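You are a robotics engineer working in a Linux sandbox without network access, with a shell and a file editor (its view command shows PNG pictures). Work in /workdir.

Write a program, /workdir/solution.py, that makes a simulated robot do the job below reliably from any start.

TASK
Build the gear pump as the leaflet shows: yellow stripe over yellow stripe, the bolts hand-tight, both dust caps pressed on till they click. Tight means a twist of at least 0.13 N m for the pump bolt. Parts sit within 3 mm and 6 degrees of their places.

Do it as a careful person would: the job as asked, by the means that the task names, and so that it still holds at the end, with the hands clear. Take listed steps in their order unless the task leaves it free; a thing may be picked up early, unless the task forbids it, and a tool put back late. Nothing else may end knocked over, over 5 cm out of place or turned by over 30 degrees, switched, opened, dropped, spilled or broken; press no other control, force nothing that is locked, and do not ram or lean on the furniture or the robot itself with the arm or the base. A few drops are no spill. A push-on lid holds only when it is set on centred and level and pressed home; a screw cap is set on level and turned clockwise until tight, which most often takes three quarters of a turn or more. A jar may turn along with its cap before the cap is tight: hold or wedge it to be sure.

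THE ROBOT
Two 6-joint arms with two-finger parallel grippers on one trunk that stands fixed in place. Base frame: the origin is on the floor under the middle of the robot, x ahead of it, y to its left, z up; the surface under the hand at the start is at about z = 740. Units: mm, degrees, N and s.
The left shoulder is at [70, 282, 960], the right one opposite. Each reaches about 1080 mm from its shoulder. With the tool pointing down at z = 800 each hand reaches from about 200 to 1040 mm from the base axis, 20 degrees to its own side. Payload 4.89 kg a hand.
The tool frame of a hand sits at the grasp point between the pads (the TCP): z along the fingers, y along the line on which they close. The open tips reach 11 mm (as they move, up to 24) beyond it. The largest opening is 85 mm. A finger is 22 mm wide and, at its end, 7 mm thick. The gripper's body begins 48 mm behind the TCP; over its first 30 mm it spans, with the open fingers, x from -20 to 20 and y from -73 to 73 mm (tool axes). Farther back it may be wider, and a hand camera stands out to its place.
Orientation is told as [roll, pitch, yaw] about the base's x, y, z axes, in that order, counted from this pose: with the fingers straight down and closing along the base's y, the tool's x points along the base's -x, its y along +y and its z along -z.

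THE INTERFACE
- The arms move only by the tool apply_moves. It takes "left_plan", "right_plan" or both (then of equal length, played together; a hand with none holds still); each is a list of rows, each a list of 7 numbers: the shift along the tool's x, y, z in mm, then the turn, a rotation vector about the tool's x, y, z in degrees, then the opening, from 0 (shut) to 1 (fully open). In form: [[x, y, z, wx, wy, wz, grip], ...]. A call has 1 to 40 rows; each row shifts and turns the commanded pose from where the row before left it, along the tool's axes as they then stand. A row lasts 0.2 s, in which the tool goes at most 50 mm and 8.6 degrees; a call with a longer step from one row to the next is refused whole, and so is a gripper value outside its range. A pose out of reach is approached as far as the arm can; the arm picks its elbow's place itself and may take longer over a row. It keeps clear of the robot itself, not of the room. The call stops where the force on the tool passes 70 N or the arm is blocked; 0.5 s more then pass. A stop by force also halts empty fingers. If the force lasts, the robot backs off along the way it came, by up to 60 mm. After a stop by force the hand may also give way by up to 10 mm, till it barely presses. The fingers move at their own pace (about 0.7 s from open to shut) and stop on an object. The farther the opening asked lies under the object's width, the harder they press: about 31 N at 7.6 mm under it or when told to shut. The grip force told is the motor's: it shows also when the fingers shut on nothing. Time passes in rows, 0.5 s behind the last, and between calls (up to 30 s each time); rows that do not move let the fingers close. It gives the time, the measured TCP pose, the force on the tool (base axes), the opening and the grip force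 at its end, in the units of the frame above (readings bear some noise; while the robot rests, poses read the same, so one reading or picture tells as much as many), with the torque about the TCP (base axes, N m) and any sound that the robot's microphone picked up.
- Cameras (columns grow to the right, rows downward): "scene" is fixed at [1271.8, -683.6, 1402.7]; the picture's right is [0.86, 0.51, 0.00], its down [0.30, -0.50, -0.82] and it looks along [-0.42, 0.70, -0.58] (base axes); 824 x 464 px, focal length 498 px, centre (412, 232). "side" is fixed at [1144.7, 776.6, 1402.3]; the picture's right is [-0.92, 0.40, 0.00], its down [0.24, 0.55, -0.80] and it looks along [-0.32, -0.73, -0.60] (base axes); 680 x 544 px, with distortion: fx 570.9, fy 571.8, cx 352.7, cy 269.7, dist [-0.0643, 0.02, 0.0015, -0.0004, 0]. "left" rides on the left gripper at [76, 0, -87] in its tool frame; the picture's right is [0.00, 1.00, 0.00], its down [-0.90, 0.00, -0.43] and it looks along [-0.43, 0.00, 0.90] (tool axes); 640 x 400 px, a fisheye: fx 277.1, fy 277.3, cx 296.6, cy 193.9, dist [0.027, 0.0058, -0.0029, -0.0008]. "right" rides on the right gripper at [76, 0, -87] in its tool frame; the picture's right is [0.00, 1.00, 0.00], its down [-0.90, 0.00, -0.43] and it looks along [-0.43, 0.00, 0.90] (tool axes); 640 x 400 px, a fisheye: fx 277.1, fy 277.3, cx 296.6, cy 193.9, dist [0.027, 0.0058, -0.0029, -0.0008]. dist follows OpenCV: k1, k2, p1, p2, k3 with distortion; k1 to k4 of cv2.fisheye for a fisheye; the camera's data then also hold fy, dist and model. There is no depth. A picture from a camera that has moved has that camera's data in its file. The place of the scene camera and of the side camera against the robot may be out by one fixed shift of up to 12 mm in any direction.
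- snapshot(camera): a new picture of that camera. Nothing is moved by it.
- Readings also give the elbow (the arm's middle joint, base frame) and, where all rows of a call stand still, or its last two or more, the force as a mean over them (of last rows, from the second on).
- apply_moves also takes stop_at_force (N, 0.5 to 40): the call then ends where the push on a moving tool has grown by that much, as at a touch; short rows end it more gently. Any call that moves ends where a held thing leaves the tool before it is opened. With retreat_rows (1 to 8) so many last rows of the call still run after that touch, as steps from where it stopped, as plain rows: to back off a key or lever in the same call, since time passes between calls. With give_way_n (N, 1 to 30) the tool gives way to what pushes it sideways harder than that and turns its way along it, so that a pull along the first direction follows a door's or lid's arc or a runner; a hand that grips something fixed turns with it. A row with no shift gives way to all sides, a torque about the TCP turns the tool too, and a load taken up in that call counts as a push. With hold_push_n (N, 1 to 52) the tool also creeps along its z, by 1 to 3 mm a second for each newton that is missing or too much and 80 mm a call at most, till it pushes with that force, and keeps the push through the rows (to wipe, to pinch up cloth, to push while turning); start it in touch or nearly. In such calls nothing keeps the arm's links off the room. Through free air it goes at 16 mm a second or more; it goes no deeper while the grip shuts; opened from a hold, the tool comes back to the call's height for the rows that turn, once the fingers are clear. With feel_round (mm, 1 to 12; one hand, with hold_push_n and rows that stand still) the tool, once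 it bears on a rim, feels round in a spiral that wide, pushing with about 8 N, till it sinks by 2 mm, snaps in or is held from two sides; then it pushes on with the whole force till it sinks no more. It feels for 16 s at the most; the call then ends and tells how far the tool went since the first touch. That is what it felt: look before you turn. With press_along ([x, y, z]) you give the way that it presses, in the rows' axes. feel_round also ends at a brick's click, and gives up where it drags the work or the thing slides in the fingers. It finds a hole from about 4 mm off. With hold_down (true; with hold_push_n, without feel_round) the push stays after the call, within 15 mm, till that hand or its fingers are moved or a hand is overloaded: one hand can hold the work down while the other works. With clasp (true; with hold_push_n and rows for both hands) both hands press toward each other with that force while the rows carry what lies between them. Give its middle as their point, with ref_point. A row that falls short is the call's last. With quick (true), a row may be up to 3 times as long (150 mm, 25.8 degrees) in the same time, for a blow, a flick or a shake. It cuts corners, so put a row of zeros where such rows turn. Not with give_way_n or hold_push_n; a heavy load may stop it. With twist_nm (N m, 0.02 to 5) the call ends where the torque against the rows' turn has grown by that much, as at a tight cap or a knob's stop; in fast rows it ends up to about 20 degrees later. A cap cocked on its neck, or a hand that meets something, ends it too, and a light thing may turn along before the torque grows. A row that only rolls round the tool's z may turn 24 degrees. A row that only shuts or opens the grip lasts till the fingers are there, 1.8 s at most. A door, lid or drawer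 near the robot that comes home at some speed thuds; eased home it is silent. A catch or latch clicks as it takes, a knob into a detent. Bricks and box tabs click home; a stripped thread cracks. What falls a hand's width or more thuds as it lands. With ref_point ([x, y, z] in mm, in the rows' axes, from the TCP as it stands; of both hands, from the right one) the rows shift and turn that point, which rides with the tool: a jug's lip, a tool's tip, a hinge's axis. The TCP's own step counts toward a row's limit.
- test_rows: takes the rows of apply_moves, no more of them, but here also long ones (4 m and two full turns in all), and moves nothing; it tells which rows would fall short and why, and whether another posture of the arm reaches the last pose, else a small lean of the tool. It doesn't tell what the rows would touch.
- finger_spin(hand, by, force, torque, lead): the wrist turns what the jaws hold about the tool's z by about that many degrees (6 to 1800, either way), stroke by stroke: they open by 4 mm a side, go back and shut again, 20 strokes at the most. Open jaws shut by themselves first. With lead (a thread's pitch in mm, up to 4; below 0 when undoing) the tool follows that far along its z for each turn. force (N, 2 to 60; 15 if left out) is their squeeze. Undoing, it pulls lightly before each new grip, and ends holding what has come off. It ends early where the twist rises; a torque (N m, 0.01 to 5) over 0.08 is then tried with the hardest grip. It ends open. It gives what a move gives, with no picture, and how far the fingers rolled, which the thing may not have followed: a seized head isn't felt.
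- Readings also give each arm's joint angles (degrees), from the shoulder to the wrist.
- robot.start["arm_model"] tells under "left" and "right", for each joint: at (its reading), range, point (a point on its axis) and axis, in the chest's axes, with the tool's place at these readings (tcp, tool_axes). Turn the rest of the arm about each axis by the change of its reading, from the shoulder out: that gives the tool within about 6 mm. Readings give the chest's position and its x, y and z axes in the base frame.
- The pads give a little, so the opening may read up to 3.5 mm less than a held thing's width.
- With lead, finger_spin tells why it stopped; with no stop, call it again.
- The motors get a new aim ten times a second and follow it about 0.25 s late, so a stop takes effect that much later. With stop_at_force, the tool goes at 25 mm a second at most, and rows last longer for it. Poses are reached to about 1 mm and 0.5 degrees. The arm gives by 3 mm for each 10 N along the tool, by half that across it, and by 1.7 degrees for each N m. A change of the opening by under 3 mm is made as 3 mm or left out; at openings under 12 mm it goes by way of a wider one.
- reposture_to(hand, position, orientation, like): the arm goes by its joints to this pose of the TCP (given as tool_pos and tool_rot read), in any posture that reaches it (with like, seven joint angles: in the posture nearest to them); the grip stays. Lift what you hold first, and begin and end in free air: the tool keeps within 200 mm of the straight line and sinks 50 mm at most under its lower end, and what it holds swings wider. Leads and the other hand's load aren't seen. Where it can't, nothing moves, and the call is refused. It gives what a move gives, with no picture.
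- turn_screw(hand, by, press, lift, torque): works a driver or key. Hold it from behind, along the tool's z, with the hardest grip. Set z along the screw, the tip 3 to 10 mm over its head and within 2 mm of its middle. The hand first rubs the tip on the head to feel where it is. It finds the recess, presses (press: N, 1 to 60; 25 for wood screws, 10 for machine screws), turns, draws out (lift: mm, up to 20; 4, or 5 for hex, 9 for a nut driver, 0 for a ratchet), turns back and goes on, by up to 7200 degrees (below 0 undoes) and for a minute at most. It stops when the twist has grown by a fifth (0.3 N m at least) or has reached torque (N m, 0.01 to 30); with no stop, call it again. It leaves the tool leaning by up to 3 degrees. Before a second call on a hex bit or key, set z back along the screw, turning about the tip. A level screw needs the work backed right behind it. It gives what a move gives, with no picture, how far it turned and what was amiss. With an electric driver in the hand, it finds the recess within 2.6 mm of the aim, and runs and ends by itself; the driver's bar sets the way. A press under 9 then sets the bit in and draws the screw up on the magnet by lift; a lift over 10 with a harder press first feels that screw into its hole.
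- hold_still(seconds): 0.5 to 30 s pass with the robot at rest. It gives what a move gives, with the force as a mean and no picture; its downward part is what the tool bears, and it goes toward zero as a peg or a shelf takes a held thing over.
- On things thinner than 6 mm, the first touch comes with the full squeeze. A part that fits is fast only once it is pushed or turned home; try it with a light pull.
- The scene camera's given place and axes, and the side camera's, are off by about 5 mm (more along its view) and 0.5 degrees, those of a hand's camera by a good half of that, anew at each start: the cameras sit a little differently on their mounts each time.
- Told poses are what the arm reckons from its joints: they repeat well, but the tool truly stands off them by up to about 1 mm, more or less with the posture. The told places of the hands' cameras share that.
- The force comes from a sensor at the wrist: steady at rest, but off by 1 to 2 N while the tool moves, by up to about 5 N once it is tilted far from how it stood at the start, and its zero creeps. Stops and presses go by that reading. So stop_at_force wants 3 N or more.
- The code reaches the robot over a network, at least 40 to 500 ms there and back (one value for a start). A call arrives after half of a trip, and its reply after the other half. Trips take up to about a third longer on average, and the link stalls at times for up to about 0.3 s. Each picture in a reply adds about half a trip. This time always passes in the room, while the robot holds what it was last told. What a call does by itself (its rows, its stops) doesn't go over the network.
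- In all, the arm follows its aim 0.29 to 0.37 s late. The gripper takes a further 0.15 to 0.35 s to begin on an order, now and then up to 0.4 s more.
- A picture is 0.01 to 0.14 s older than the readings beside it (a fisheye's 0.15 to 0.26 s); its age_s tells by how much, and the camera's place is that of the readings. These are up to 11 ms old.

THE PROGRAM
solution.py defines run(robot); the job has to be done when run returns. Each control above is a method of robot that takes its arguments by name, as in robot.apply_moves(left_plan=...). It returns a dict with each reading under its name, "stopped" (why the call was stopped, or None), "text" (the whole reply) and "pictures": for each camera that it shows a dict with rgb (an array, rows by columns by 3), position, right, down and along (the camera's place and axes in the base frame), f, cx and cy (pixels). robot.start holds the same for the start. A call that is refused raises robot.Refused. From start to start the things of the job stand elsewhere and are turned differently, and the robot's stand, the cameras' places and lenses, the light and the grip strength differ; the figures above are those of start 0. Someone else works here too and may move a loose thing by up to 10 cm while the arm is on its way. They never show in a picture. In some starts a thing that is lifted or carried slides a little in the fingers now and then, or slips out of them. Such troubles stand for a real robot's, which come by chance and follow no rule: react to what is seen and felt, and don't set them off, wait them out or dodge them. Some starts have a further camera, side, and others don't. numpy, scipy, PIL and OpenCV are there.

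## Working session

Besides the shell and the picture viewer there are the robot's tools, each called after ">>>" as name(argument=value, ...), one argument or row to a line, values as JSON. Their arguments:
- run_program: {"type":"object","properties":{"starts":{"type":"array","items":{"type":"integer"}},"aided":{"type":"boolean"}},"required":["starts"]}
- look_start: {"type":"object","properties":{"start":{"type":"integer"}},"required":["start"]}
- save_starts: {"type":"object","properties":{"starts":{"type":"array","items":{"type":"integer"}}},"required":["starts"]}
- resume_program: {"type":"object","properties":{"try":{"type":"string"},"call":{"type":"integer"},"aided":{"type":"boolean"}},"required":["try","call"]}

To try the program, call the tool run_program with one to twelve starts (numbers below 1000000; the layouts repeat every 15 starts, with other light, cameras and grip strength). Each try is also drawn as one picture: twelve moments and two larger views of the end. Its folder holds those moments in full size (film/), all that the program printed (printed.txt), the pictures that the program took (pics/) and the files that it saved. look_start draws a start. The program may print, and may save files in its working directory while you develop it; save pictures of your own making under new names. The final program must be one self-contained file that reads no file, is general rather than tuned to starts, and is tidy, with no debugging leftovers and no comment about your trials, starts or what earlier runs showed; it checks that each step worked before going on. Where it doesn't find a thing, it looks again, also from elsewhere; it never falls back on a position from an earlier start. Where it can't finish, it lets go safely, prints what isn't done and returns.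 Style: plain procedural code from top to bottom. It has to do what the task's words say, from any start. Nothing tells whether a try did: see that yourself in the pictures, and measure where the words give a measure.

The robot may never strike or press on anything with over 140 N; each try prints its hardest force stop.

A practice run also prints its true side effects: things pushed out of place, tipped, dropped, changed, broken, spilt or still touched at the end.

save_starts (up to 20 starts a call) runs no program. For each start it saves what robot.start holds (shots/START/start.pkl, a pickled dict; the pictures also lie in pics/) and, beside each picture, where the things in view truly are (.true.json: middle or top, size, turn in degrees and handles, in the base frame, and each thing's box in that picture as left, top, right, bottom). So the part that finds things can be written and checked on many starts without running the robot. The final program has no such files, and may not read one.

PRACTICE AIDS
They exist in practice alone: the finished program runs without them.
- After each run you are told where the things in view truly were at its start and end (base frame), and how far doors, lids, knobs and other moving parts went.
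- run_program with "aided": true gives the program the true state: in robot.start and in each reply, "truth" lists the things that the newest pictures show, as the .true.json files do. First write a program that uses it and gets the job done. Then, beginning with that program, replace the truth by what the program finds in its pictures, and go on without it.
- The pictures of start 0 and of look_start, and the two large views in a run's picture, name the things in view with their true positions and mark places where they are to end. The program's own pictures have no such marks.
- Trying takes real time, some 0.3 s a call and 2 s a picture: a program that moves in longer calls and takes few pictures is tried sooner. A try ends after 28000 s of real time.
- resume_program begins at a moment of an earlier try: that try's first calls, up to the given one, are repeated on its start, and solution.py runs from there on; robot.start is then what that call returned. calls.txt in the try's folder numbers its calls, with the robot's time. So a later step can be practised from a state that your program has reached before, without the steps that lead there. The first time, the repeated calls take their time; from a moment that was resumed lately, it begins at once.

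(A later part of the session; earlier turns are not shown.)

>>> run_program(
  starts=[119,120,121,122,123,124,125,126,127,128,129,130],
  aided=true,
)

```text
start 119: the program ran to its end; ended at 1591 s after 672 calls; force stops 0; side effects: none; picture: runs/044_start119/film.png
truly, at the start (base frame, mm): bronze bushing middle [722.0, 186.0, 750.0], turned 81.0 degrees; bronze bushing middle [940.0, -194.0, 750.0], turned 92.0 degrees; bronze bushing middle [1045.0, -240.0, 750.0], turned 49.0 degrees; bronze bushing middle [871.0, -196.0, 750.0], turned 132.0 degrees; dowel pin middle [750.0, -181.0, 799.0], turned 90.0 degrees; dowel pin middle [750.0, -141.0, 799.0], turned 90.0 degrees; drive gear middle [746.0, -33.0, 790.0], turned 177.0 degrees; idler gear middle [750.0, -231.0, 813.0], turned 90.0 degrees; wear plate middle [838.0, -290.0, 753.0], turned 90.0 degrees; gear housing middle [941.0, 151.0, 751.0], turned -51.0 degrees; pump cover middle [995.0, 290.0, 761.0], turned -68.0 degrees; blue dust cap middle [823.0, 239.0, 749.0], turned 74.0 degrees; red dust cap middle [699.0, 129.0, 749.0], turned -31.0 degrees; pump bolt middle [691.0, 355.0, 747.0], turned -48.0 degrees; pump bolt middle [684.0, 54.0, 747.0], turned -135.0 degrees; pump bolt middle [1007.0, 28.0, 747.0], turned 82.0 degrees
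truly, at the end (base frame, mm): bronze bushing middle [860.0, -15.0, 842.0], turned 95.0 degrees; bronze bushing middle [860.0, 16.0, 800.0], turned 112.0 degrees; bronze bushing middle [860.0, 15.0, 842.0], turned 49.0 degrees; bronze bushing middle [860.0, -16.0, 800.0], turned 101.0 degrees; dowel pin middle [860.0, 46.0, 815.0], turned -90.0 degrees; dowel pin middle [860.0, -46.0, 815.0], turned -83.0 degrees; drive gear middle [860.0, -16.0, 804.0], turned 164.0 degrees; idler gear middle [860.0, 15.0, 823.0], turned 68.0 degrees; wear plate middle [860.0, 1.0, 806.0], turned 90.0 degrees; gear housing middle [860.0, 0.0, 821.0], turned -90.0 degrees; pump cover middle [860.0, 0.0, 854.0], turned 90.0 degrees; blue dust cap middle [823.0, 239.0, 749.0], turned 74.0 degrees; red dust cap middle [703.0, 127.0, 749.0], turned -35.0 degrees; pump bolt middle [691.0, 355.0, 747.0], turned -48.0 degrees; pump bolt middle [684.0, 54.0, 747.0], turned -135.0 degrees; pump bolt middle [621.0, 450.0, 747.0], turned -142.0 degrees
Trouble: the arm was stopped on its way
Trouble: the arm was stopped on its way
Trouble: the arm was stopped on its way
Trouble: the arm was stopped on its way
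Stopped: dev stop
Not done: bolt, bolt, bolt, bolt, red cap, blue cap

start 120: the program ran to its end; ended at 951 s after 442 calls; force stops 0; side effects: gp bolt2 on the floor; picture: runs/044_start120/film.png
truly, at the start (base frame, mm): bronze bushing middle [739.0, -76.0, 750.0], turned -115.0 degrees; bronze bushing middle [863.0, -404.0, 750.0], turned 4.0 degrees; bronze bushing middle [977.0, -184.0, 750.0], turned 53.0 degrees; bronze bushing middle [686.0, -258.0, 750.0], turned 57.0 degrees; dowel pin middle [750.0, -181.0, 799.0], turned 90.0 degrees; dowel pin middle [750.0, -141.0, 799.0], turned 90.0 degrees; drive gear middle [740.0, 52.0, 790.0], turned 132.0 degrees; idler gear middle [750.0, -231.0, 813.0], turned 90.0 degrees; wear plate middle [841.0, -287.0, 753.0], turned 89.0 degrees; gear housing middle [950.0, 172.0, 751.0], turned 123.0 degrees; pump cover middle [940.0, 342.0, 761.0], turned 95.0 degrees; blue dust cap middle [628.0, 307.0, 749.0], turned -109.0 degrees; red dust cap middle [758.0, -11.0, 749.0], turned -148.0 degrees; pump bolt middle [680.0, 208.0, 747.0], turned -177.0 degrees; pump bolt middle [852.0, 315.0, 747.0], turned -1.0 degrees; pump bolt middle [971.0, 54.0, 747.0], turned -9.0 degrees
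truly, at the end (base frame, mm): bronze bushing middle [860.0, -15.0, 800.0], turned -127.0 degrees; bronze bushing middle [860.0, 16.0, 800.0], turned 16.0 degrees; bronze bushing middle [859.0, 16.0, 842.0], turned 82.0 degrees; bronze bushing middle [860.0, -15.0, 842.0], turned 140.0 degrees; dowel pin middle [860.0, 46.0, 815.0], turned -97.0 degrees; dowel pin middle [860.0, -46.0, 815.0], turned -102.0 degrees; drive gear middle [860.0, -15.0, 804.0], turned 126.0 degrees; idler gear middle [860.0, 16.0, 823.0], turned 68.0 degrees; wear plate middle [860.0, 0.0, 806.0], turned 90.0 degrees; gear housing middle [860.0, 0.0, 821.0], turned 90.0 degrees; pump cover middle [860.0, 0.0, 854.0], turned 90.0 degrees; blue dust cap middle [628.0, 307.0, 749.0], turned -109.0 degrees; red dust cap middle [758.0, -11.0, 749.0], turned -148.0 degrees; pump bolt middle [680.0, 208.0, 747.0], turned -177.0 degrees; pump bolt middle [852.0, 315.0, 747.0], turned -1.0 degrees; pump bolt middle [1375.0, -88.0, 8.0], turned 100.0 degrees
Trouble: the arm was stopped on its way
Trouble: the arm was stopped on its way
Trouble: the arm was stopped on its way
Stopped: dev stop
Not done: bolt, bolt, bolt, bolt, red cap, blue cap

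start 121: the program ran to its end; ended at 1827 s after 756 calls; force stops 0; side effects: none; picture: runs/044_start121/film.png
truly, at the start (base frame, mm): bronze bushing middle [714.0, -25.0, 750.0], turned -63.0 degrees; bronze bushing middle [675.0, -264.0, 750.0], turned -144.0 degrees; bronze bushing middle [971.0, -20.0, 750.0], turned 151.0 degrees; bronze bushing middle [669.0, -82.0, 750.0], turned -86.0 degrees; dowel pin middle [750.0, -181.0, 799.0], turned 90.0 degrees; dowel pin middle [750.0, -141.0, 799.0], turned 90.0 degrees; drive gear middle [911.0, -225.0, 790.0], turned -85.0 degrees; idler gear middle [750.0, -231.0, 813.0], turned 90.0 degrees; wear plate middle [838.0, -290.0, 753.0], turned 90.0 degrees; gear housing middle [1087.0, 161.0, 751.0], turned -118.0 degrees; pump cover middle [963.0, 398.0, 761.0], turned 0.0 degrees; blue dust cap middle [702.0, 229.0, 749.0], turned 68.0 degrees; red dust cap middle [678.0, 186.0, 749.0], turned -62.0 degrees; pump bolt middle [794.0, -45.0, 747.0], turned -177.0 degrees; pump bolt middle [995.0, 43.0, 747.0], turned 132.0 degrees; pump bolt middle [647.0, 271.0, 747.0], turned 156.0 degrees
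truly, at the end (base frame, mm): bronze bushing middle [860.0, 15.0, 800.0], turned -100.0 degrees; bronze bushing middle [860.0, -15.0, 842.0], turned 125.0 degrees; bronze bushing middle [860.0, -15.0, 800.0], turned -137.0 degrees; bronze bushing middle [860.0, 16.0, 842.0], turned -178.0 degrees; dowel pin middle [860.0, 46.0, 815.0], turned -102.0 degrees; dowel pin middle [860.0, -46.0, 815.0], turned -98.0 degrees; drive gear middle [860.0, -15.0, 804.0], turned -80.0 degrees; idler gear middle [860.0, 16.0, 823.0], turned 65.0 degrees; wear plate middle [860.0, 0.0, 806.0], turned 90.0 degrees; gear housing middle [860.0, 0.0, 821.0], turned -90.0 degrees; pump cover middle [860.0, 1.0, 854.0], turned 90.0 degrees; blue dust cap middle [702.0, 229.0, 749.0], turned 68.0 degrees; red dust cap middle [678.0, 186.0, 749.0], turned -62.0 degrees; pump bolt middle [747.0, -447.0, 748.0], turned 33.0 degrees; pump bolt middle [1034.0, 160.0, 747.0], turned 67.0 degrees; pump bolt middle [647.0, 271.0, 747.0], turned 156.0 degrees
Trouble: the arm was stopped on its way
Trouble: the arm was stopped on its way
Trouble: the arm was stopped on its way
Trouble: the arm was stopped on its way
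Stopped: dev stop
Not done: bolt, bolt, bolt, bolt, red cap, blue cap

start 122: the program ran to its end; ended at 1125 s after 528 calls; force stops 0; side effects: none; picture: runs/044_start122/film.png
truly, at the start (base frame, mm): bronze bushing middle [662.0, -75.0, 750.0], turned 160.0 degrees; bronze bushing middle [952.0, -58.0, 750.0], turned -50.0 degrees; bronze bushing middle [653.0, 231.0, 750.0], turned -148.0 degrees; bronze bushing middle [848.0, 49.0, 750.0], turned -133.0 degrees; dowel pin middle [950.0, 81.0, 799.0], turned -90.0 degrees; dowel pin middle [950.0, 41.0, 799.0], turned -90.0 degrees; drive gear middle [710.0, 338.0, 790.0], turned 172.0 degrees; idler gear middle [950.0, 131.0, 813.0], turned -90.0 degrees; wear plate middle [863.0, 196.0, 753.0], turned -89.0 degrees; gear housing middle [684.0, -244.0, 751.0], turned 122.0 degrees; pump cover middle [1009.0, -453.0, 761.0], turned 117.0 degrees; blue dust cap middle [859.0, -333.0, 749.0], turned -137.0 degrees; red dust cap middle [797.0, -326.0, 749.0], turned 92.0 degrees; pump bolt middle [871.0, -1.0, 747.0], turned 91.0 degrees; pump bolt middle [821.0, -260.0, 747.0], turned -94.0 degrees; pump bolt middle [791.0, -418.0, 747.0], turned 174.0 degrees
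truly, at the end (base frame, mm): bronze bushing middle [840.0, -115.0, 800.0], turned -129.0 degrees; bronze bushing middle [840.0, -116.0, 842.0], turned -13.0 degrees; bronze bushing middle [840.0, -84.0, 800.0], turned 11.0 degrees; bronze bushing middle [840.0, -84.0, 842.0], turned -71.0 degrees; dowel pin middle [840.0, -146.0, 815.0], turned -64.0 degrees; dowel pin middle [840.0, -54.0, 815.0], turned -58.0 degrees; drive gear middle [840.0, -84.0, 804.0], turned -173.0 degrees; idler gear middle [839.0, -116.0, 823.0], turned -103.0 degrees; wear plate middle [840.0, -100.0, 806.0], turned -90.0 degrees; gear housing middle [840.0, -100.0, 821.0], turned -90.0 degrees; pump cover middle [840.0, -100.0, 854.0], turned -90.0 degrees; blue dust cap middle [859.0, -333.0, 749.0], turned -137.0 degrees; red dust cap middle [797.0, -326.0, 749.0], turned 92.0 degrees; pump bolt middle [648.0, 146.0, 748.0], turned -13.0 degrees; pump bolt middle [821.0, -260.0, 747.0], turned -94.0 degrees; pump bolt middle [791.0, -418.0, 747.0], turned 174.0 degrees
Trouble: the bolt has left the fingers
Trouble: the arm was stopped on its way
Trouble: the arm was stopped on its way
Trouble: the arm was stopped on its way
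Stopped: dev stop
Not done: bolt, bolt, bolt, bolt, red cap, blue cap

start 123: the program ran to its end; ended at 2515 s after 952 calls; force stops 0; side effects: none; picture: runs/044_start123/film.png
truly, at the start (base frame, mm): bronze bushing middle [852.0, -271.0, 750.0], turned 69.0 degrees; bronze bushing middle [1103.0, -199.0, 750.0], turned 123.0 degrees; bronze bushing middle [804.0, -28.0, 750.0], turned -103.0 degrees; bronze bushing middle [676.0, -105.0, 750.0], turned 165.0 degrees; dowel pin middle [750.0, -81.0, 799.0], turned 90.0 degrees; dowel pin middle [750.0, -41.0, 799.0], turned 90.0 degrees; drive gear middle [896.0, -51.0, 790.0], turned 72.0 degrees; idler gear middle [750.0, -131.0, 813.0], turned 90.0 degrees; wear plate middle [838.0, -186.0, 753.0], turned 96.0 degrees; gear housing middle [1035.0, 166.0, 751.0], turned 63.0 degrees; pump cover middle [970.0, 506.0, 761.0], turned -46.0 degrees; blue dust cap middle [836.0, 273.0, 749.0], turned 51.0 degrees; red dust cap middle [720.0, 290.0, 749.0], turned 103.0 degrees; pump bolt middle [750.0, 123.0, 747.0], turned -165.0 degrees; pump bolt middle [769.0, 208.0, 747.0], turned 71.0 degrees; pump bolt middle [724.0, 31.0, 747.0], turned -93.0 degrees
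truly, at the end (base frame, mm): bronze bushing middle [861.0, 85.0, 842.0], turned 54.0 degrees; bronze bushing middle [860.0, 85.0, 800.0], turned -25.0 degrees; bronze bushing middle [860.0, 116.0, 842.0], turned 157.0 degrees; bronze bushing middle [860.0, 115.0, 800.0], turned 66.0 degrees; dowel pin middle [860.0, 146.0, 815.0], turned 89.0 degrees; dowel pin middle [861.0, 54.0, 815.0], turned 84.0 degrees; drive gear middle [860.0, 85.0, 804.0], turned -103.0 degrees; idler gear middle [861.0, 115.0, 823.0], turned 86.0 degrees; wear plate middle [860.0, 101.0, 806.0], turned 90.0 degrees; gear housing middle [861.0, 101.0, 821.0], turned -90.0 degrees; pump cover middle [861.0, 100.0, 854.0], turned 90.0 degrees; blue dust cap middle [836.0, 273.0, 749.0], turned 51.0 degrees; red dust cap middle [720.0, 290.0, 749.0], turned 103.0 degrees; pump bolt middle [750.0, 123.0, 747.0], turned -165.0 degrees; pump bolt middle [734.0, 204.0, 747.0], turned 73.0 degrees; pump bolt middle [724.0, 31.0, 747.0], turned -93.0 degrees
Trouble: the arm was stopped on its way
Trouble: the fingers missed the drive gear
Trouble: the drive gear does not go in
Trouble: the arm was stopped on its way
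Trouble: the arm was stopped on its way
Stopped: dev stop
Not done: bolt, bolt, bolt, bolt, red cap, blue cap

start 124: the program ran to its end; ended at 896 s after 464 calls; force stops 0; side effects: none; picture: runs/044_start124/film.png
truly, at the start (base frame, mm): bronze bushing middle [907.0, 105.0, 750.0], turned -91.0 degrees; bronze bushing middle [1033.0, 229.0, 750.0], turned 85.0 degrees; bronze bushing middle [940.0, 360.0, 750.0], turned 32.0 degrees; bronze bushing middle [780.0, 269.0, 750.0], turned -116.0 degrees; dowel pin middle [950.0, 181.0, 799.0], turned -90.0 degrees; dowel pin middle [950.0, 141.0, 799.0], turned -90.0 degrees; drive gear middle [818.0, 156.0, 790.0], turned 70.0 degrees; idler gear middle [950.0, 231.0, 813.0], turned -90.0 degrees; wear plate middle [865.0, 295.0, 753.0], turned -85.0 degrees; gear housing middle [739.0, -197.0, 751.0], turned -31.0 degrees; pump cover middle [1062.0, -323.0, 761.0], turned -90.0 degrees; blue dust cap middle [775.0, -290.0, 749.0], turned -84.0 degrees; red dust cap middle [751.0, -46.0, 749.0], turned 179.0 degrees; pump bolt middle [838.0, -154.0, 747.0], turned 24.0 degrees; pump bolt middle [988.0, 32.0, 747.0], turned 12.0 degrees; pump bolt middle [792.0, -388.0, 747.0], turned -98.0 degrees
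truly, at the end (base frame, mm): bronze bushing middle [840.0, 15.0, 842.0], turned 149.0 degrees; bronze bushing middle [840.0, -15.0, 842.0], turned -14.0 degrees; bronze bushing middle [840.0, -16.0, 800.0], turned 23.0 degrees; bronze bushing middle [840.0, 15.0, 800.0], turned -86.0 degrees; dowel pin middle [840.0, -46.0, 815.0], turned -110.0 degrees; dowel pin middle [841.0, 46.0, 815.0], turned -106.0 degrees; drive gear middle [840.0, 15.0, 804.0], turned 92.0 degrees; idler gear middle [840.0, -16.0, 823.0], turned -112.0 degrees; wear plate middle [840.0, -1.0, 806.0], turned -90.0 degrees; gear housing middle [841.0, 0.0, 821.0], turned -91.0 degrees; pump cover middle [840.0, 0.0, 854.0], turned -91.0 degrees; blue dust cap middle [775.0, -290.0, 749.0], turned -84.0 degrees; red dust cap middle [662.0, -44.0, 749.0], turned 12.0 degrees; pump bolt middle [838.0, -154.0, 747.0], turned 24.0 degrees; pump bolt middle [988.0, 32.0, 747.0], turned 12.0 degrees; pump bolt middle [792.0, -388.0, 747.0], turned -98.0 degrees
Trouble: the arm was stopped on its way
Trouble: the arm was stopped on its way
Trouble: the arm was stopped on its way
Stopped: dev stop
Not done: bolt, bolt, bolt, bolt, red cap, blue cap

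start 125: the program ran to its end; ended at 708 s after 349 calls; force stops 0; side effects: none; picture: runs/044_start125/film.png
truly, at the start (base frame, mm): bronze bushing middle [707.0, 182.0, 750.0], turned -150.0 degrees; bronze bushing middle [719.0, 229.0, 750.0], turned 76.0 degrees; bronze bushing middle [1045.0, 178.0, 750.0], turned 108.0 degrees; bronze bushing middle [888.0, 295.0, 750.0], turned 32.0 degrees; dowel pin middle [950.0, 281.0, 799.0], turned -90.0 degrees; dowel pin middle [950.0, 241.0, 799.0], turned -90.0 degrees; drive gear middle [762.0, 292.0, 790.0], turned -165.0 degrees; idler gear middle [950.0, 331.0, 813.0], turned -90.0 degrees; wear plate middle [862.0, 390.0, 753.0], turned -90.0 degrees; gear housing middle [827.0, -92.0, 751.0], turned 36.0 degrees; pump cover middle [1119.0, -302.0, 761.0], turned -157.0 degrees; blue dust cap middle [664.0, -93.0, 749.0], turned -21.0 degrees; red dust cap middle [848.0, -196.0, 749.0], turned -21.0 degrees; pump bolt middle [841.0, 196.0, 752.0], turned 142.0 degrees; pump bolt middle [924.0, 164.0, 747.0], turned 49.0 degrees; pump bolt middle [706.0, -5.0, 748.0], turned 59.0 degrees
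truly, at the end (base frame, mm): bronze bushing middle [840.0, 85.0, 800.0], turned -122.0 degrees; bronze bushing middle [719.0, 229.0, 750.0], turned 76.0 degrees; bronze bushing middle [840.0, 115.0, 800.0], turned 81.0 degrees; bronze bushing middle [888.0, 295.0, 750.0], turned 32.0 degrees; dowel pin middle [840.0, 54.0, 815.0], turned -99.0 degrees; dowel pin middle [840.0, 147.0, 816.0], turned -105.0 degrees; drive gear middle [762.0, 292.0, 790.0], turned -165.0 degrees; idler gear middle [950.0, 331.0, 813.0], turned -90.0 degrees; wear plate middle [840.0, 103.0, 834.0], turned -90.0 degrees; gear housing middle [827.0, -92.0, 751.0], turned 36.0 degrees; pump cover middle [1119.0, -302.0, 761.0], turned -157.0 degrees; blue dust cap middle [664.0, -93.0, 749.0], turned -21.0 degrees; red dust cap middle [848.0, -196.0, 749.0], turned -21.0 degrees; pump bolt middle [841.0, 196.0, 752.0], turned 142.0 degrees; pump bolt middle [924.0, 164.0, 747.0], turned 49.0 degrees; pump bolt middle [706.0, -5.0, 748.0], turned 59.0 degrees
Trouble: the arm was stopped on its way
Trouble: the hand is caught
Trouble: the hand is caught
Trouble: the hand is caught
Trouble: the hand is caught
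Trouble: the hand is caught
Trouble: the hand is caught
Stopped: too many attempts at the wear plate
Not done: wear plate, idler gear, drive gear, housing, bushing, bushing, cover, bolt, bolt, bolt, bolt, red cap, blue cap

start 126: the program ran to its end; ended at 1281 s after 599 calls; force stops 0; side effects: none; picture: runs/044_start126/film.png
truly, at the start (base frame, mm): bronze bushing middle [611.0, -270.0, 750.0], turned 121.0 degrees; bronze bushing middle [935.0, -238.0, 750.0], turned -169.0 degrees; bronze bushing middle [686.0, -256.0, 750.0], turned -173.0 degrees; bronze bushing middle [742.0, -68.0, 750.0], turned -171.0 degrees; dowel pin middle [750.0, -181.0, 799.0], turned 90.0 degrees; dowel pin middle [750.0, -141.0, 799.0], turned 90.0 degrees; drive gear middle [698.0, -149.0, 790.0], turned 71.0 degrees; idler gear middle [750.0, -231.0, 813.0], turned 90.0 degrees; wear plate middle [838.0, -290.0, 753.0], turned 90.0 degrees; gear housing middle [1053.0, -93.0, 751.0], turned -27.0 degrees; pump cover middle [865.0, 383.0, 761.0], turned 80.0 degrees; blue dust cap middle [732.0, -24.0, 749.0], turned 123.0 degrees; red dust cap middle [716.0, 240.0, 749.0], turned -109.0 degrees; pump bolt middle [940.0, 97.0, 747.0], turned -156.0 degrees; pump bolt middle [686.0, 50.0, 747.0], turned 169.0 degrees; pump bolt middle [1025.0, 252.0, 747.0], turned 53.0 degrees
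truly, at the end (base frame, mm): bronze bushing middle [860.0, -15.0, 800.0], turned 67.0 degrees; bronze bushing middle [859.0, 16.0, 842.0], turned -159.0 degrees; bronze bushing middle [860.0, -15.0, 842.0], turned -93.0 degrees; bronze bushing middle [860.0, 15.0, 800.0], turned 3.0 degrees; dowel pin middle [860.0, -46.0, 815.0], turned 73.0 degrees; dowel pin middle [860.0, 46.0, 815.0], turned -20.0 degrees; drive gear middle [860.0, -15.0, 804.0], turned 20.0 degrees; idler gear middle [859.0, 15.0, 823.0], turned 69.0 degrees; wear plate middle [860.0, 0.0, 806.0], turned 90.0 degrees; gear housing middle [859.0, 0.0, 821.0], turned 90.0 degrees; pump cover middle [859.0, 1.0, 854.0], turned 90.0 degrees; blue dust cap middle [732.0, -24.0, 749.0], turned 123.0 degrees; red dust cap middle [716.0, 240.0, 749.0], turned -109.0 degrees; pump bolt middle [940.0, 97.0, 747.0], turned -156.0 degrees; pump bolt middle [686.0, 50.0, 747.0], turned 169.0 degrees; pump bolt middle [1025.0, 252.0, 747.0], turned 53.0 degrees
Trouble: the arm was stopped on its way
Trouble: the arm was stopped on its way
Trouble: the arm was stopped on its way
Stopped: dev stop
Not done: bolt, bolt, bolt, bolt, red cap, blue cap

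start 127: the program ran to its end; ended at 1295 s after 613 calls; force stops 0; side effects: none; picture: runs/044_start127/film.png
truly, at the start (base frame, mm): bronze bushing middle [658.0, -216.0, 750.0], turned -32.0 degrees; bronze bushing middle [752.0, -165.0, 750.0], turned -18.0 degrees; bronze bushing middle [691.0, -162.0, 750.0], turned 4.0 degrees; bronze bushing middle [863.0, -234.0, 750.0], turned 175.0 degrees; dowel pin middle [750.0, -281.0, 799.0], turned 90.0 degrees; dowel pin middle [750.0, -241.0, 799.0], turned 90.0 degrees; drive gear middle [917.0, -184.0, 790.0], turned 29.0 degrees; idler gear middle [750.0, -331.0, 813.0], turned 90.0 degrees; wear plate middle [838.0, -389.0, 753.0], turned 86.0 degrees; gear housing middle [981.0, 1.0, 751.0], turned 139.0 degrees; pump cover middle [903.0, 193.0, 761.0], turned -59.0 degrees; blue dust cap middle [925.0, 100.0, 749.0], turned -111.0 degrees; red dust cap middle [688.0, 150.0, 749.0], turned -18.0 degrees; pump bolt middle [938.0, -268.0, 747.0], turned -5.0 degrees; pump bolt middle [782.0, -60.0, 747.0], turned 124.0 degrees; pump bolt middle [689.0, -66.0, 747.0], turned 57.0 degrees
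truly, at the end (base frame, mm): bronze bushing middle [861.0, -84.0, 842.0], turned -123.0 degrees; bronze bushing middle [860.0, -85.0, 800.0], turned -167.0 degrees; bronze bushing middle [860.0, -116.0, 800.0], turned -52.0 degrees; bronze bushing middle [860.0, -115.0, 842.0], turned 170.0 degrees; dowel pin middle [860.0, -54.0, 815.0], turned -108.0 degrees; dowel pin middle [860.0, -146.0, 815.0], turned -81.0 degrees; drive gear middle [861.0, -115.0, 804.0], turned -135.0 degrees; idler gear middle [860.0, -85.0, 823.0], turned 78.0 degrees; wear plate middle [860.0, -100.0, 806.0], turned 90.0 degrees; gear housing middle [860.0, -101.0, 821.0], turned 90.0 degrees; pump cover middle [860.0, -100.0, 854.0], turned 90.0 degrees; blue dust cap middle [925.0, 100.0, 749.0], turned -111.0 degrees; red dust cap middle [688.0, 150.0, 749.0], turned -18.0 degrees; pump bolt middle [975.0, -267.0, 748.0], turned 173.0 degrees; pump bolt middle [688.0, -82.0, 748.0], turned 76.0 degrees; pump bolt middle [660.0, 7.0, 748.0], turned -8.0 degrees
Trouble: the arm was stopped on its way
Trouble: the fingers missed the drive gear
Trouble: the arm was stopped on its way
Trouble: the arm was stopped on its way
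Stopped: dev stop
Not done: bolt, bolt, bolt, bolt, red cap, blue cap

start 128: the program ran to its end; ended at 1504 s after 586 calls; force stops 0; side effects: none; picture: runs/044_start128/film.png
truly, at the start (base frame, mm): bronze bushing middle [791.0, -154.0, 750.0], turned 46.0 degrees; bronze bushing middle [689.0, -204.0, 750.0], turned -35.0 degrees; bronze bushing middle [1005.0, -158.0, 750.0], turned -70.0 degrees; bronze bushing middle [604.0, -339.0, 750.0], turned -23.0 degrees; dowel pin middle [750.0, -281.0, 799.0], turned 90.0 degrees; dowel pin middle [750.0, -241.0, 799.0], turned 90.0 degrees; drive gear middle [894.0, -250.0, 790.0], turned -96.0 degrees; idler gear middle [750.0, -331.0, 813.0], turned 90.0 degrees; wear plate middle [838.0, -390.0, 753.0], turned 90.0 degrees; gear housing middle [1008.0, -71.0, 751.0], turned 153.0 degrees; pump cover middle [806.0, 302.0, 761.0], turned 132.0 degrees; blue dust cap middle [879.0, 49.0, 749.0], turned 152.0 degrees; red dust cap middle [719.0, 214.0, 749.0], turned -154.0 degrees; pump bolt middle [768.0, -102.0, 747.0], turned -95.0 degrees; pump bolt middle [877.0, 104.0, 747.0], turned 60.0 degrees; pump bolt middle [705.0, 30.0, 747.0], turned 152.0 degrees
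truly, at the end (base frame, mm): bronze bushing middle [861.0, -85.0, 842.0], turned 137.0 degrees; bronze bushing middle [860.0, -85.0, 800.0], turned 85.0 degrees; bronze bushing middle [861.0, -115.0, 842.0], turned -13.0 degrees; bronze bushing middle [860.0, -115.0, 800.0], turned -9.0 degrees; dowel pin middle [860.0, -54.0, 815.0], turned -89.0 degrees; dowel pin middle [860.0, -146.0, 815.0], turned 124.0 degrees; drive gear middle [861.0, -115.0, 804.0], turned -89.0 degrees; idler gear middle [860.0, -85.0, 823.0], turned 74.0 degrees; wear plate middle [860.0, -99.0, 806.0], turned 90.0 degrees; gear housing middle [860.0, -100.0, 821.0], turned 90.0 degrees; pump cover middle [861.0, -99.0, 854.0], turned 90.0 degrees; blue dust cap middle [879.0, 49.0, 749.0], turned 152.0 degrees; red dust cap middle [719.0, 214.0, 749.0], turned -154.0 degrees; pump bolt middle [768.0, -102.0, 747.0], turned -95.0 degrees; pump bolt middle [867.0, 106.0, 747.0], turned 61.0 degrees; pump bolt middle [705.0, 30.0, 747.0], turned 152.0 degrees
Trouble: the arm was stopped on its way
Trouble: the arm was stopped on its way
Trouble: the arm was stopped on its way
Stopped: dev stop
Not done: bolt, bolt, bolt, bolt, red cap, blue cap

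start 129: the program ran to its end; ended at 1775 s after 695 calls; force stops 0; side effects: none; picture: runs/044_start129/film.png
truly, at the start (base frame, mm): bronze bushing middle [844.0, -91.0, 750.0], turned -172.0 degrees; bronze bushing middle [983.0, -18.0, 750.0], turned 48.0 degrees; bronze bushing middle [599.0, -189.0, 750.0], turned -130.0 degrees; bronze bushing middle [908.0, -103.0, 750.0], turned 59.0 degrees; dowel pin middle [750.0, -131.0, 799.0], turned 90.0 degrees; dowel pin middle [750.0, -91.0, 799.0], turned 90.0 degrees; drive gear middle [851.0, -337.0, 790.0], turned 85.0 degrees; idler gear middle [750.0, -181.0, 813.0], turned 90.0 degrees; wear plate middle [836.0, -232.0, 753.0], turned 94.0 degrees; gear housing middle [986.0, 205.0, 751.0], turned 129.0 degrees; pump cover middle [868.0, 247.0, 761.0], turned -80.0 degrees; blue dust cap middle [699.0, 167.0, 749.0], turned 44.0 degrees; red dust cap middle [707.0, 255.0, 749.0], turned 23.0 degrees; pump bolt middle [878.0, 350.0, 747.0], turned 96.0 degrees; pump bolt middle [681.0, 354.0, 747.0], turned 122.0 degrees; pump bolt middle [994.0, 418.0, 747.0], turned 51.0 degrees
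truly, at the end (base frame, mm): bronze bushing middle [860.0, 34.0, 842.0], turned 159.0 degrees; bronze bushing middle [860.0, 35.0, 800.0], turned 77.0 degrees; bronze bushing middle [860.0, 65.0, 800.0], turned -166.0 degrees; bronze bushing middle [860.0, 65.0, 842.0], turned 106.0 degrees; dowel pin middle [860.0, 96.0, 815.0], turned 90.0 degrees; dowel pin middle [860.0, 4.0, 815.0], turned 115.0 degrees; drive gear middle [860.0, 34.0, 804.0], turned 93.0 degrees; idler gear middle [860.0, 65.0, 823.0], turned 101.0 degrees; wear plate middle [860.0, 50.0, 806.0], turned 90.0 degrees; gear housing middle [860.0, 49.0, 821.0], turned -90.0 degrees; pump cover middle [860.0, 49.0, 854.0], turned 90.0 degrees; blue dust cap middle [699.0, 167.0, 749.0], turned 44.0 degrees; red dust cap middle [707.0, 255.0, 749.0], turned 23.0 degrees; pump bolt middle [878.0, 350.0, 747.0], turned 96.0 degrees; pump bolt middle [681.0, 354.0, 747.0], turned 121.0 degrees; pump bolt middle [994.0, 418.0, 747.0], turned 51.0 degrees
Trouble: the arm was stopped on its way
Trouble: the arm was stopped on its way
Trouble: the fingers missed the bushing
Trouble: the arm was stopped on its way
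Stopped: dev stop
Not done: bolt, bolt, bolt, bolt, red cap, blue cap

start 130: the program ran to its end; ended at 1117 s after 533 calls; force stops 0; side effects: none; picture: runs/044_start130/film.png
truly, at the start (base frame, mm): bronze bushing middle [587.0, 274.0, 750.0], turned -6.0 degrees; bronze bushing middle [964.0, 185.0, 750.0], turned 91.0 degrees; bronze bushing middle [844.0, 269.0, 750.0], turned 71.0 degrees; bronze bushing middle [646.0, 171.0, 750.0], turned 153.0 degrees; dowel pin middle [950.0, 281.0, 799.0], turned -90.0 degrees; dowel pin middle [950.0, 241.0, 799.0], turned -90.0 degrees; drive gear middle [744.0, 237.0, 790.0], turned -23.0 degrees; idler gear middle [950.0, 331.0, 813.0], turned -90.0 degrees; wear plate middle [862.0, 390.0, 753.0], turned -90.0 degrees; gear housing middle [651.0, -37.0, 751.0], turned 53.0 degrees; pump cover middle [775.0, -218.0, 761.0], turned -36.0 degrees; blue dust cap middle [982.0, 82.0, 749.0], turned -76.0 degrees; red dust cap middle [802.0, -108.0, 749.0], turned 0.0 degrees; pump bolt middle [1015.0, -122.0, 747.0], turned 96.0 degrees; pump bolt middle [1017.0, -361.0, 747.0], turned -73.0 degrees; pump bolt middle [894.0, -244.0, 747.0], turned 40.0 degrees
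truly, at the end (base frame, mm): bronze bushing middle [840.0, 115.0, 800.0], turned -21.0 degrees; bronze bushing middle [840.0, 84.0, 842.0], turned -51.0 degrees; bronze bushing middle [840.0, 115.0, 842.0], turned 75.0 degrees; bronze bushing middle [840.0, 84.0, 800.0], turned -145.0 degrees; dowel pin middle [840.0, 54.0, 815.0], turned -106.0 degrees; dowel pin middle [840.0, 146.0, 815.0], turned -106.0 degrees; drive gear middle [839.0, 115.0, 804.0], turned -1.0 degrees; idler gear middle [840.0, 84.0, 823.0], turned -123.0 degrees; wear plate middle [840.0, 100.0, 806.0], turned -90.0 degrees; gear housing middle [840.0, 99.0, 821.0], turned -90.0 degrees; pump cover middle [840.0, 100.0, 854.0], turned -90.0 degrees; blue dust cap middle [982.0, 82.0, 749.0], turned -76.0 degrees; red dust cap middle [802.0, -108.0, 749.0], turned 0.0 degrees; pump bolt middle [1015.0, -122.0, 747.0], turned 96.0 degrees; pump bolt middle [1017.0, -361.0, 747.0], turned -73.0 degrees; pump bolt middle [894.0, -244.0, 747.0], turned 40.0 degrees
Trouble: the arm was stopped on its way
Trouble: the arm was stopped on its way
Trouble: the arm was stopped on its way
Stopped: dev stop
Not done: bolt, bolt, bolt, bolt, red cap, blue cap
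```

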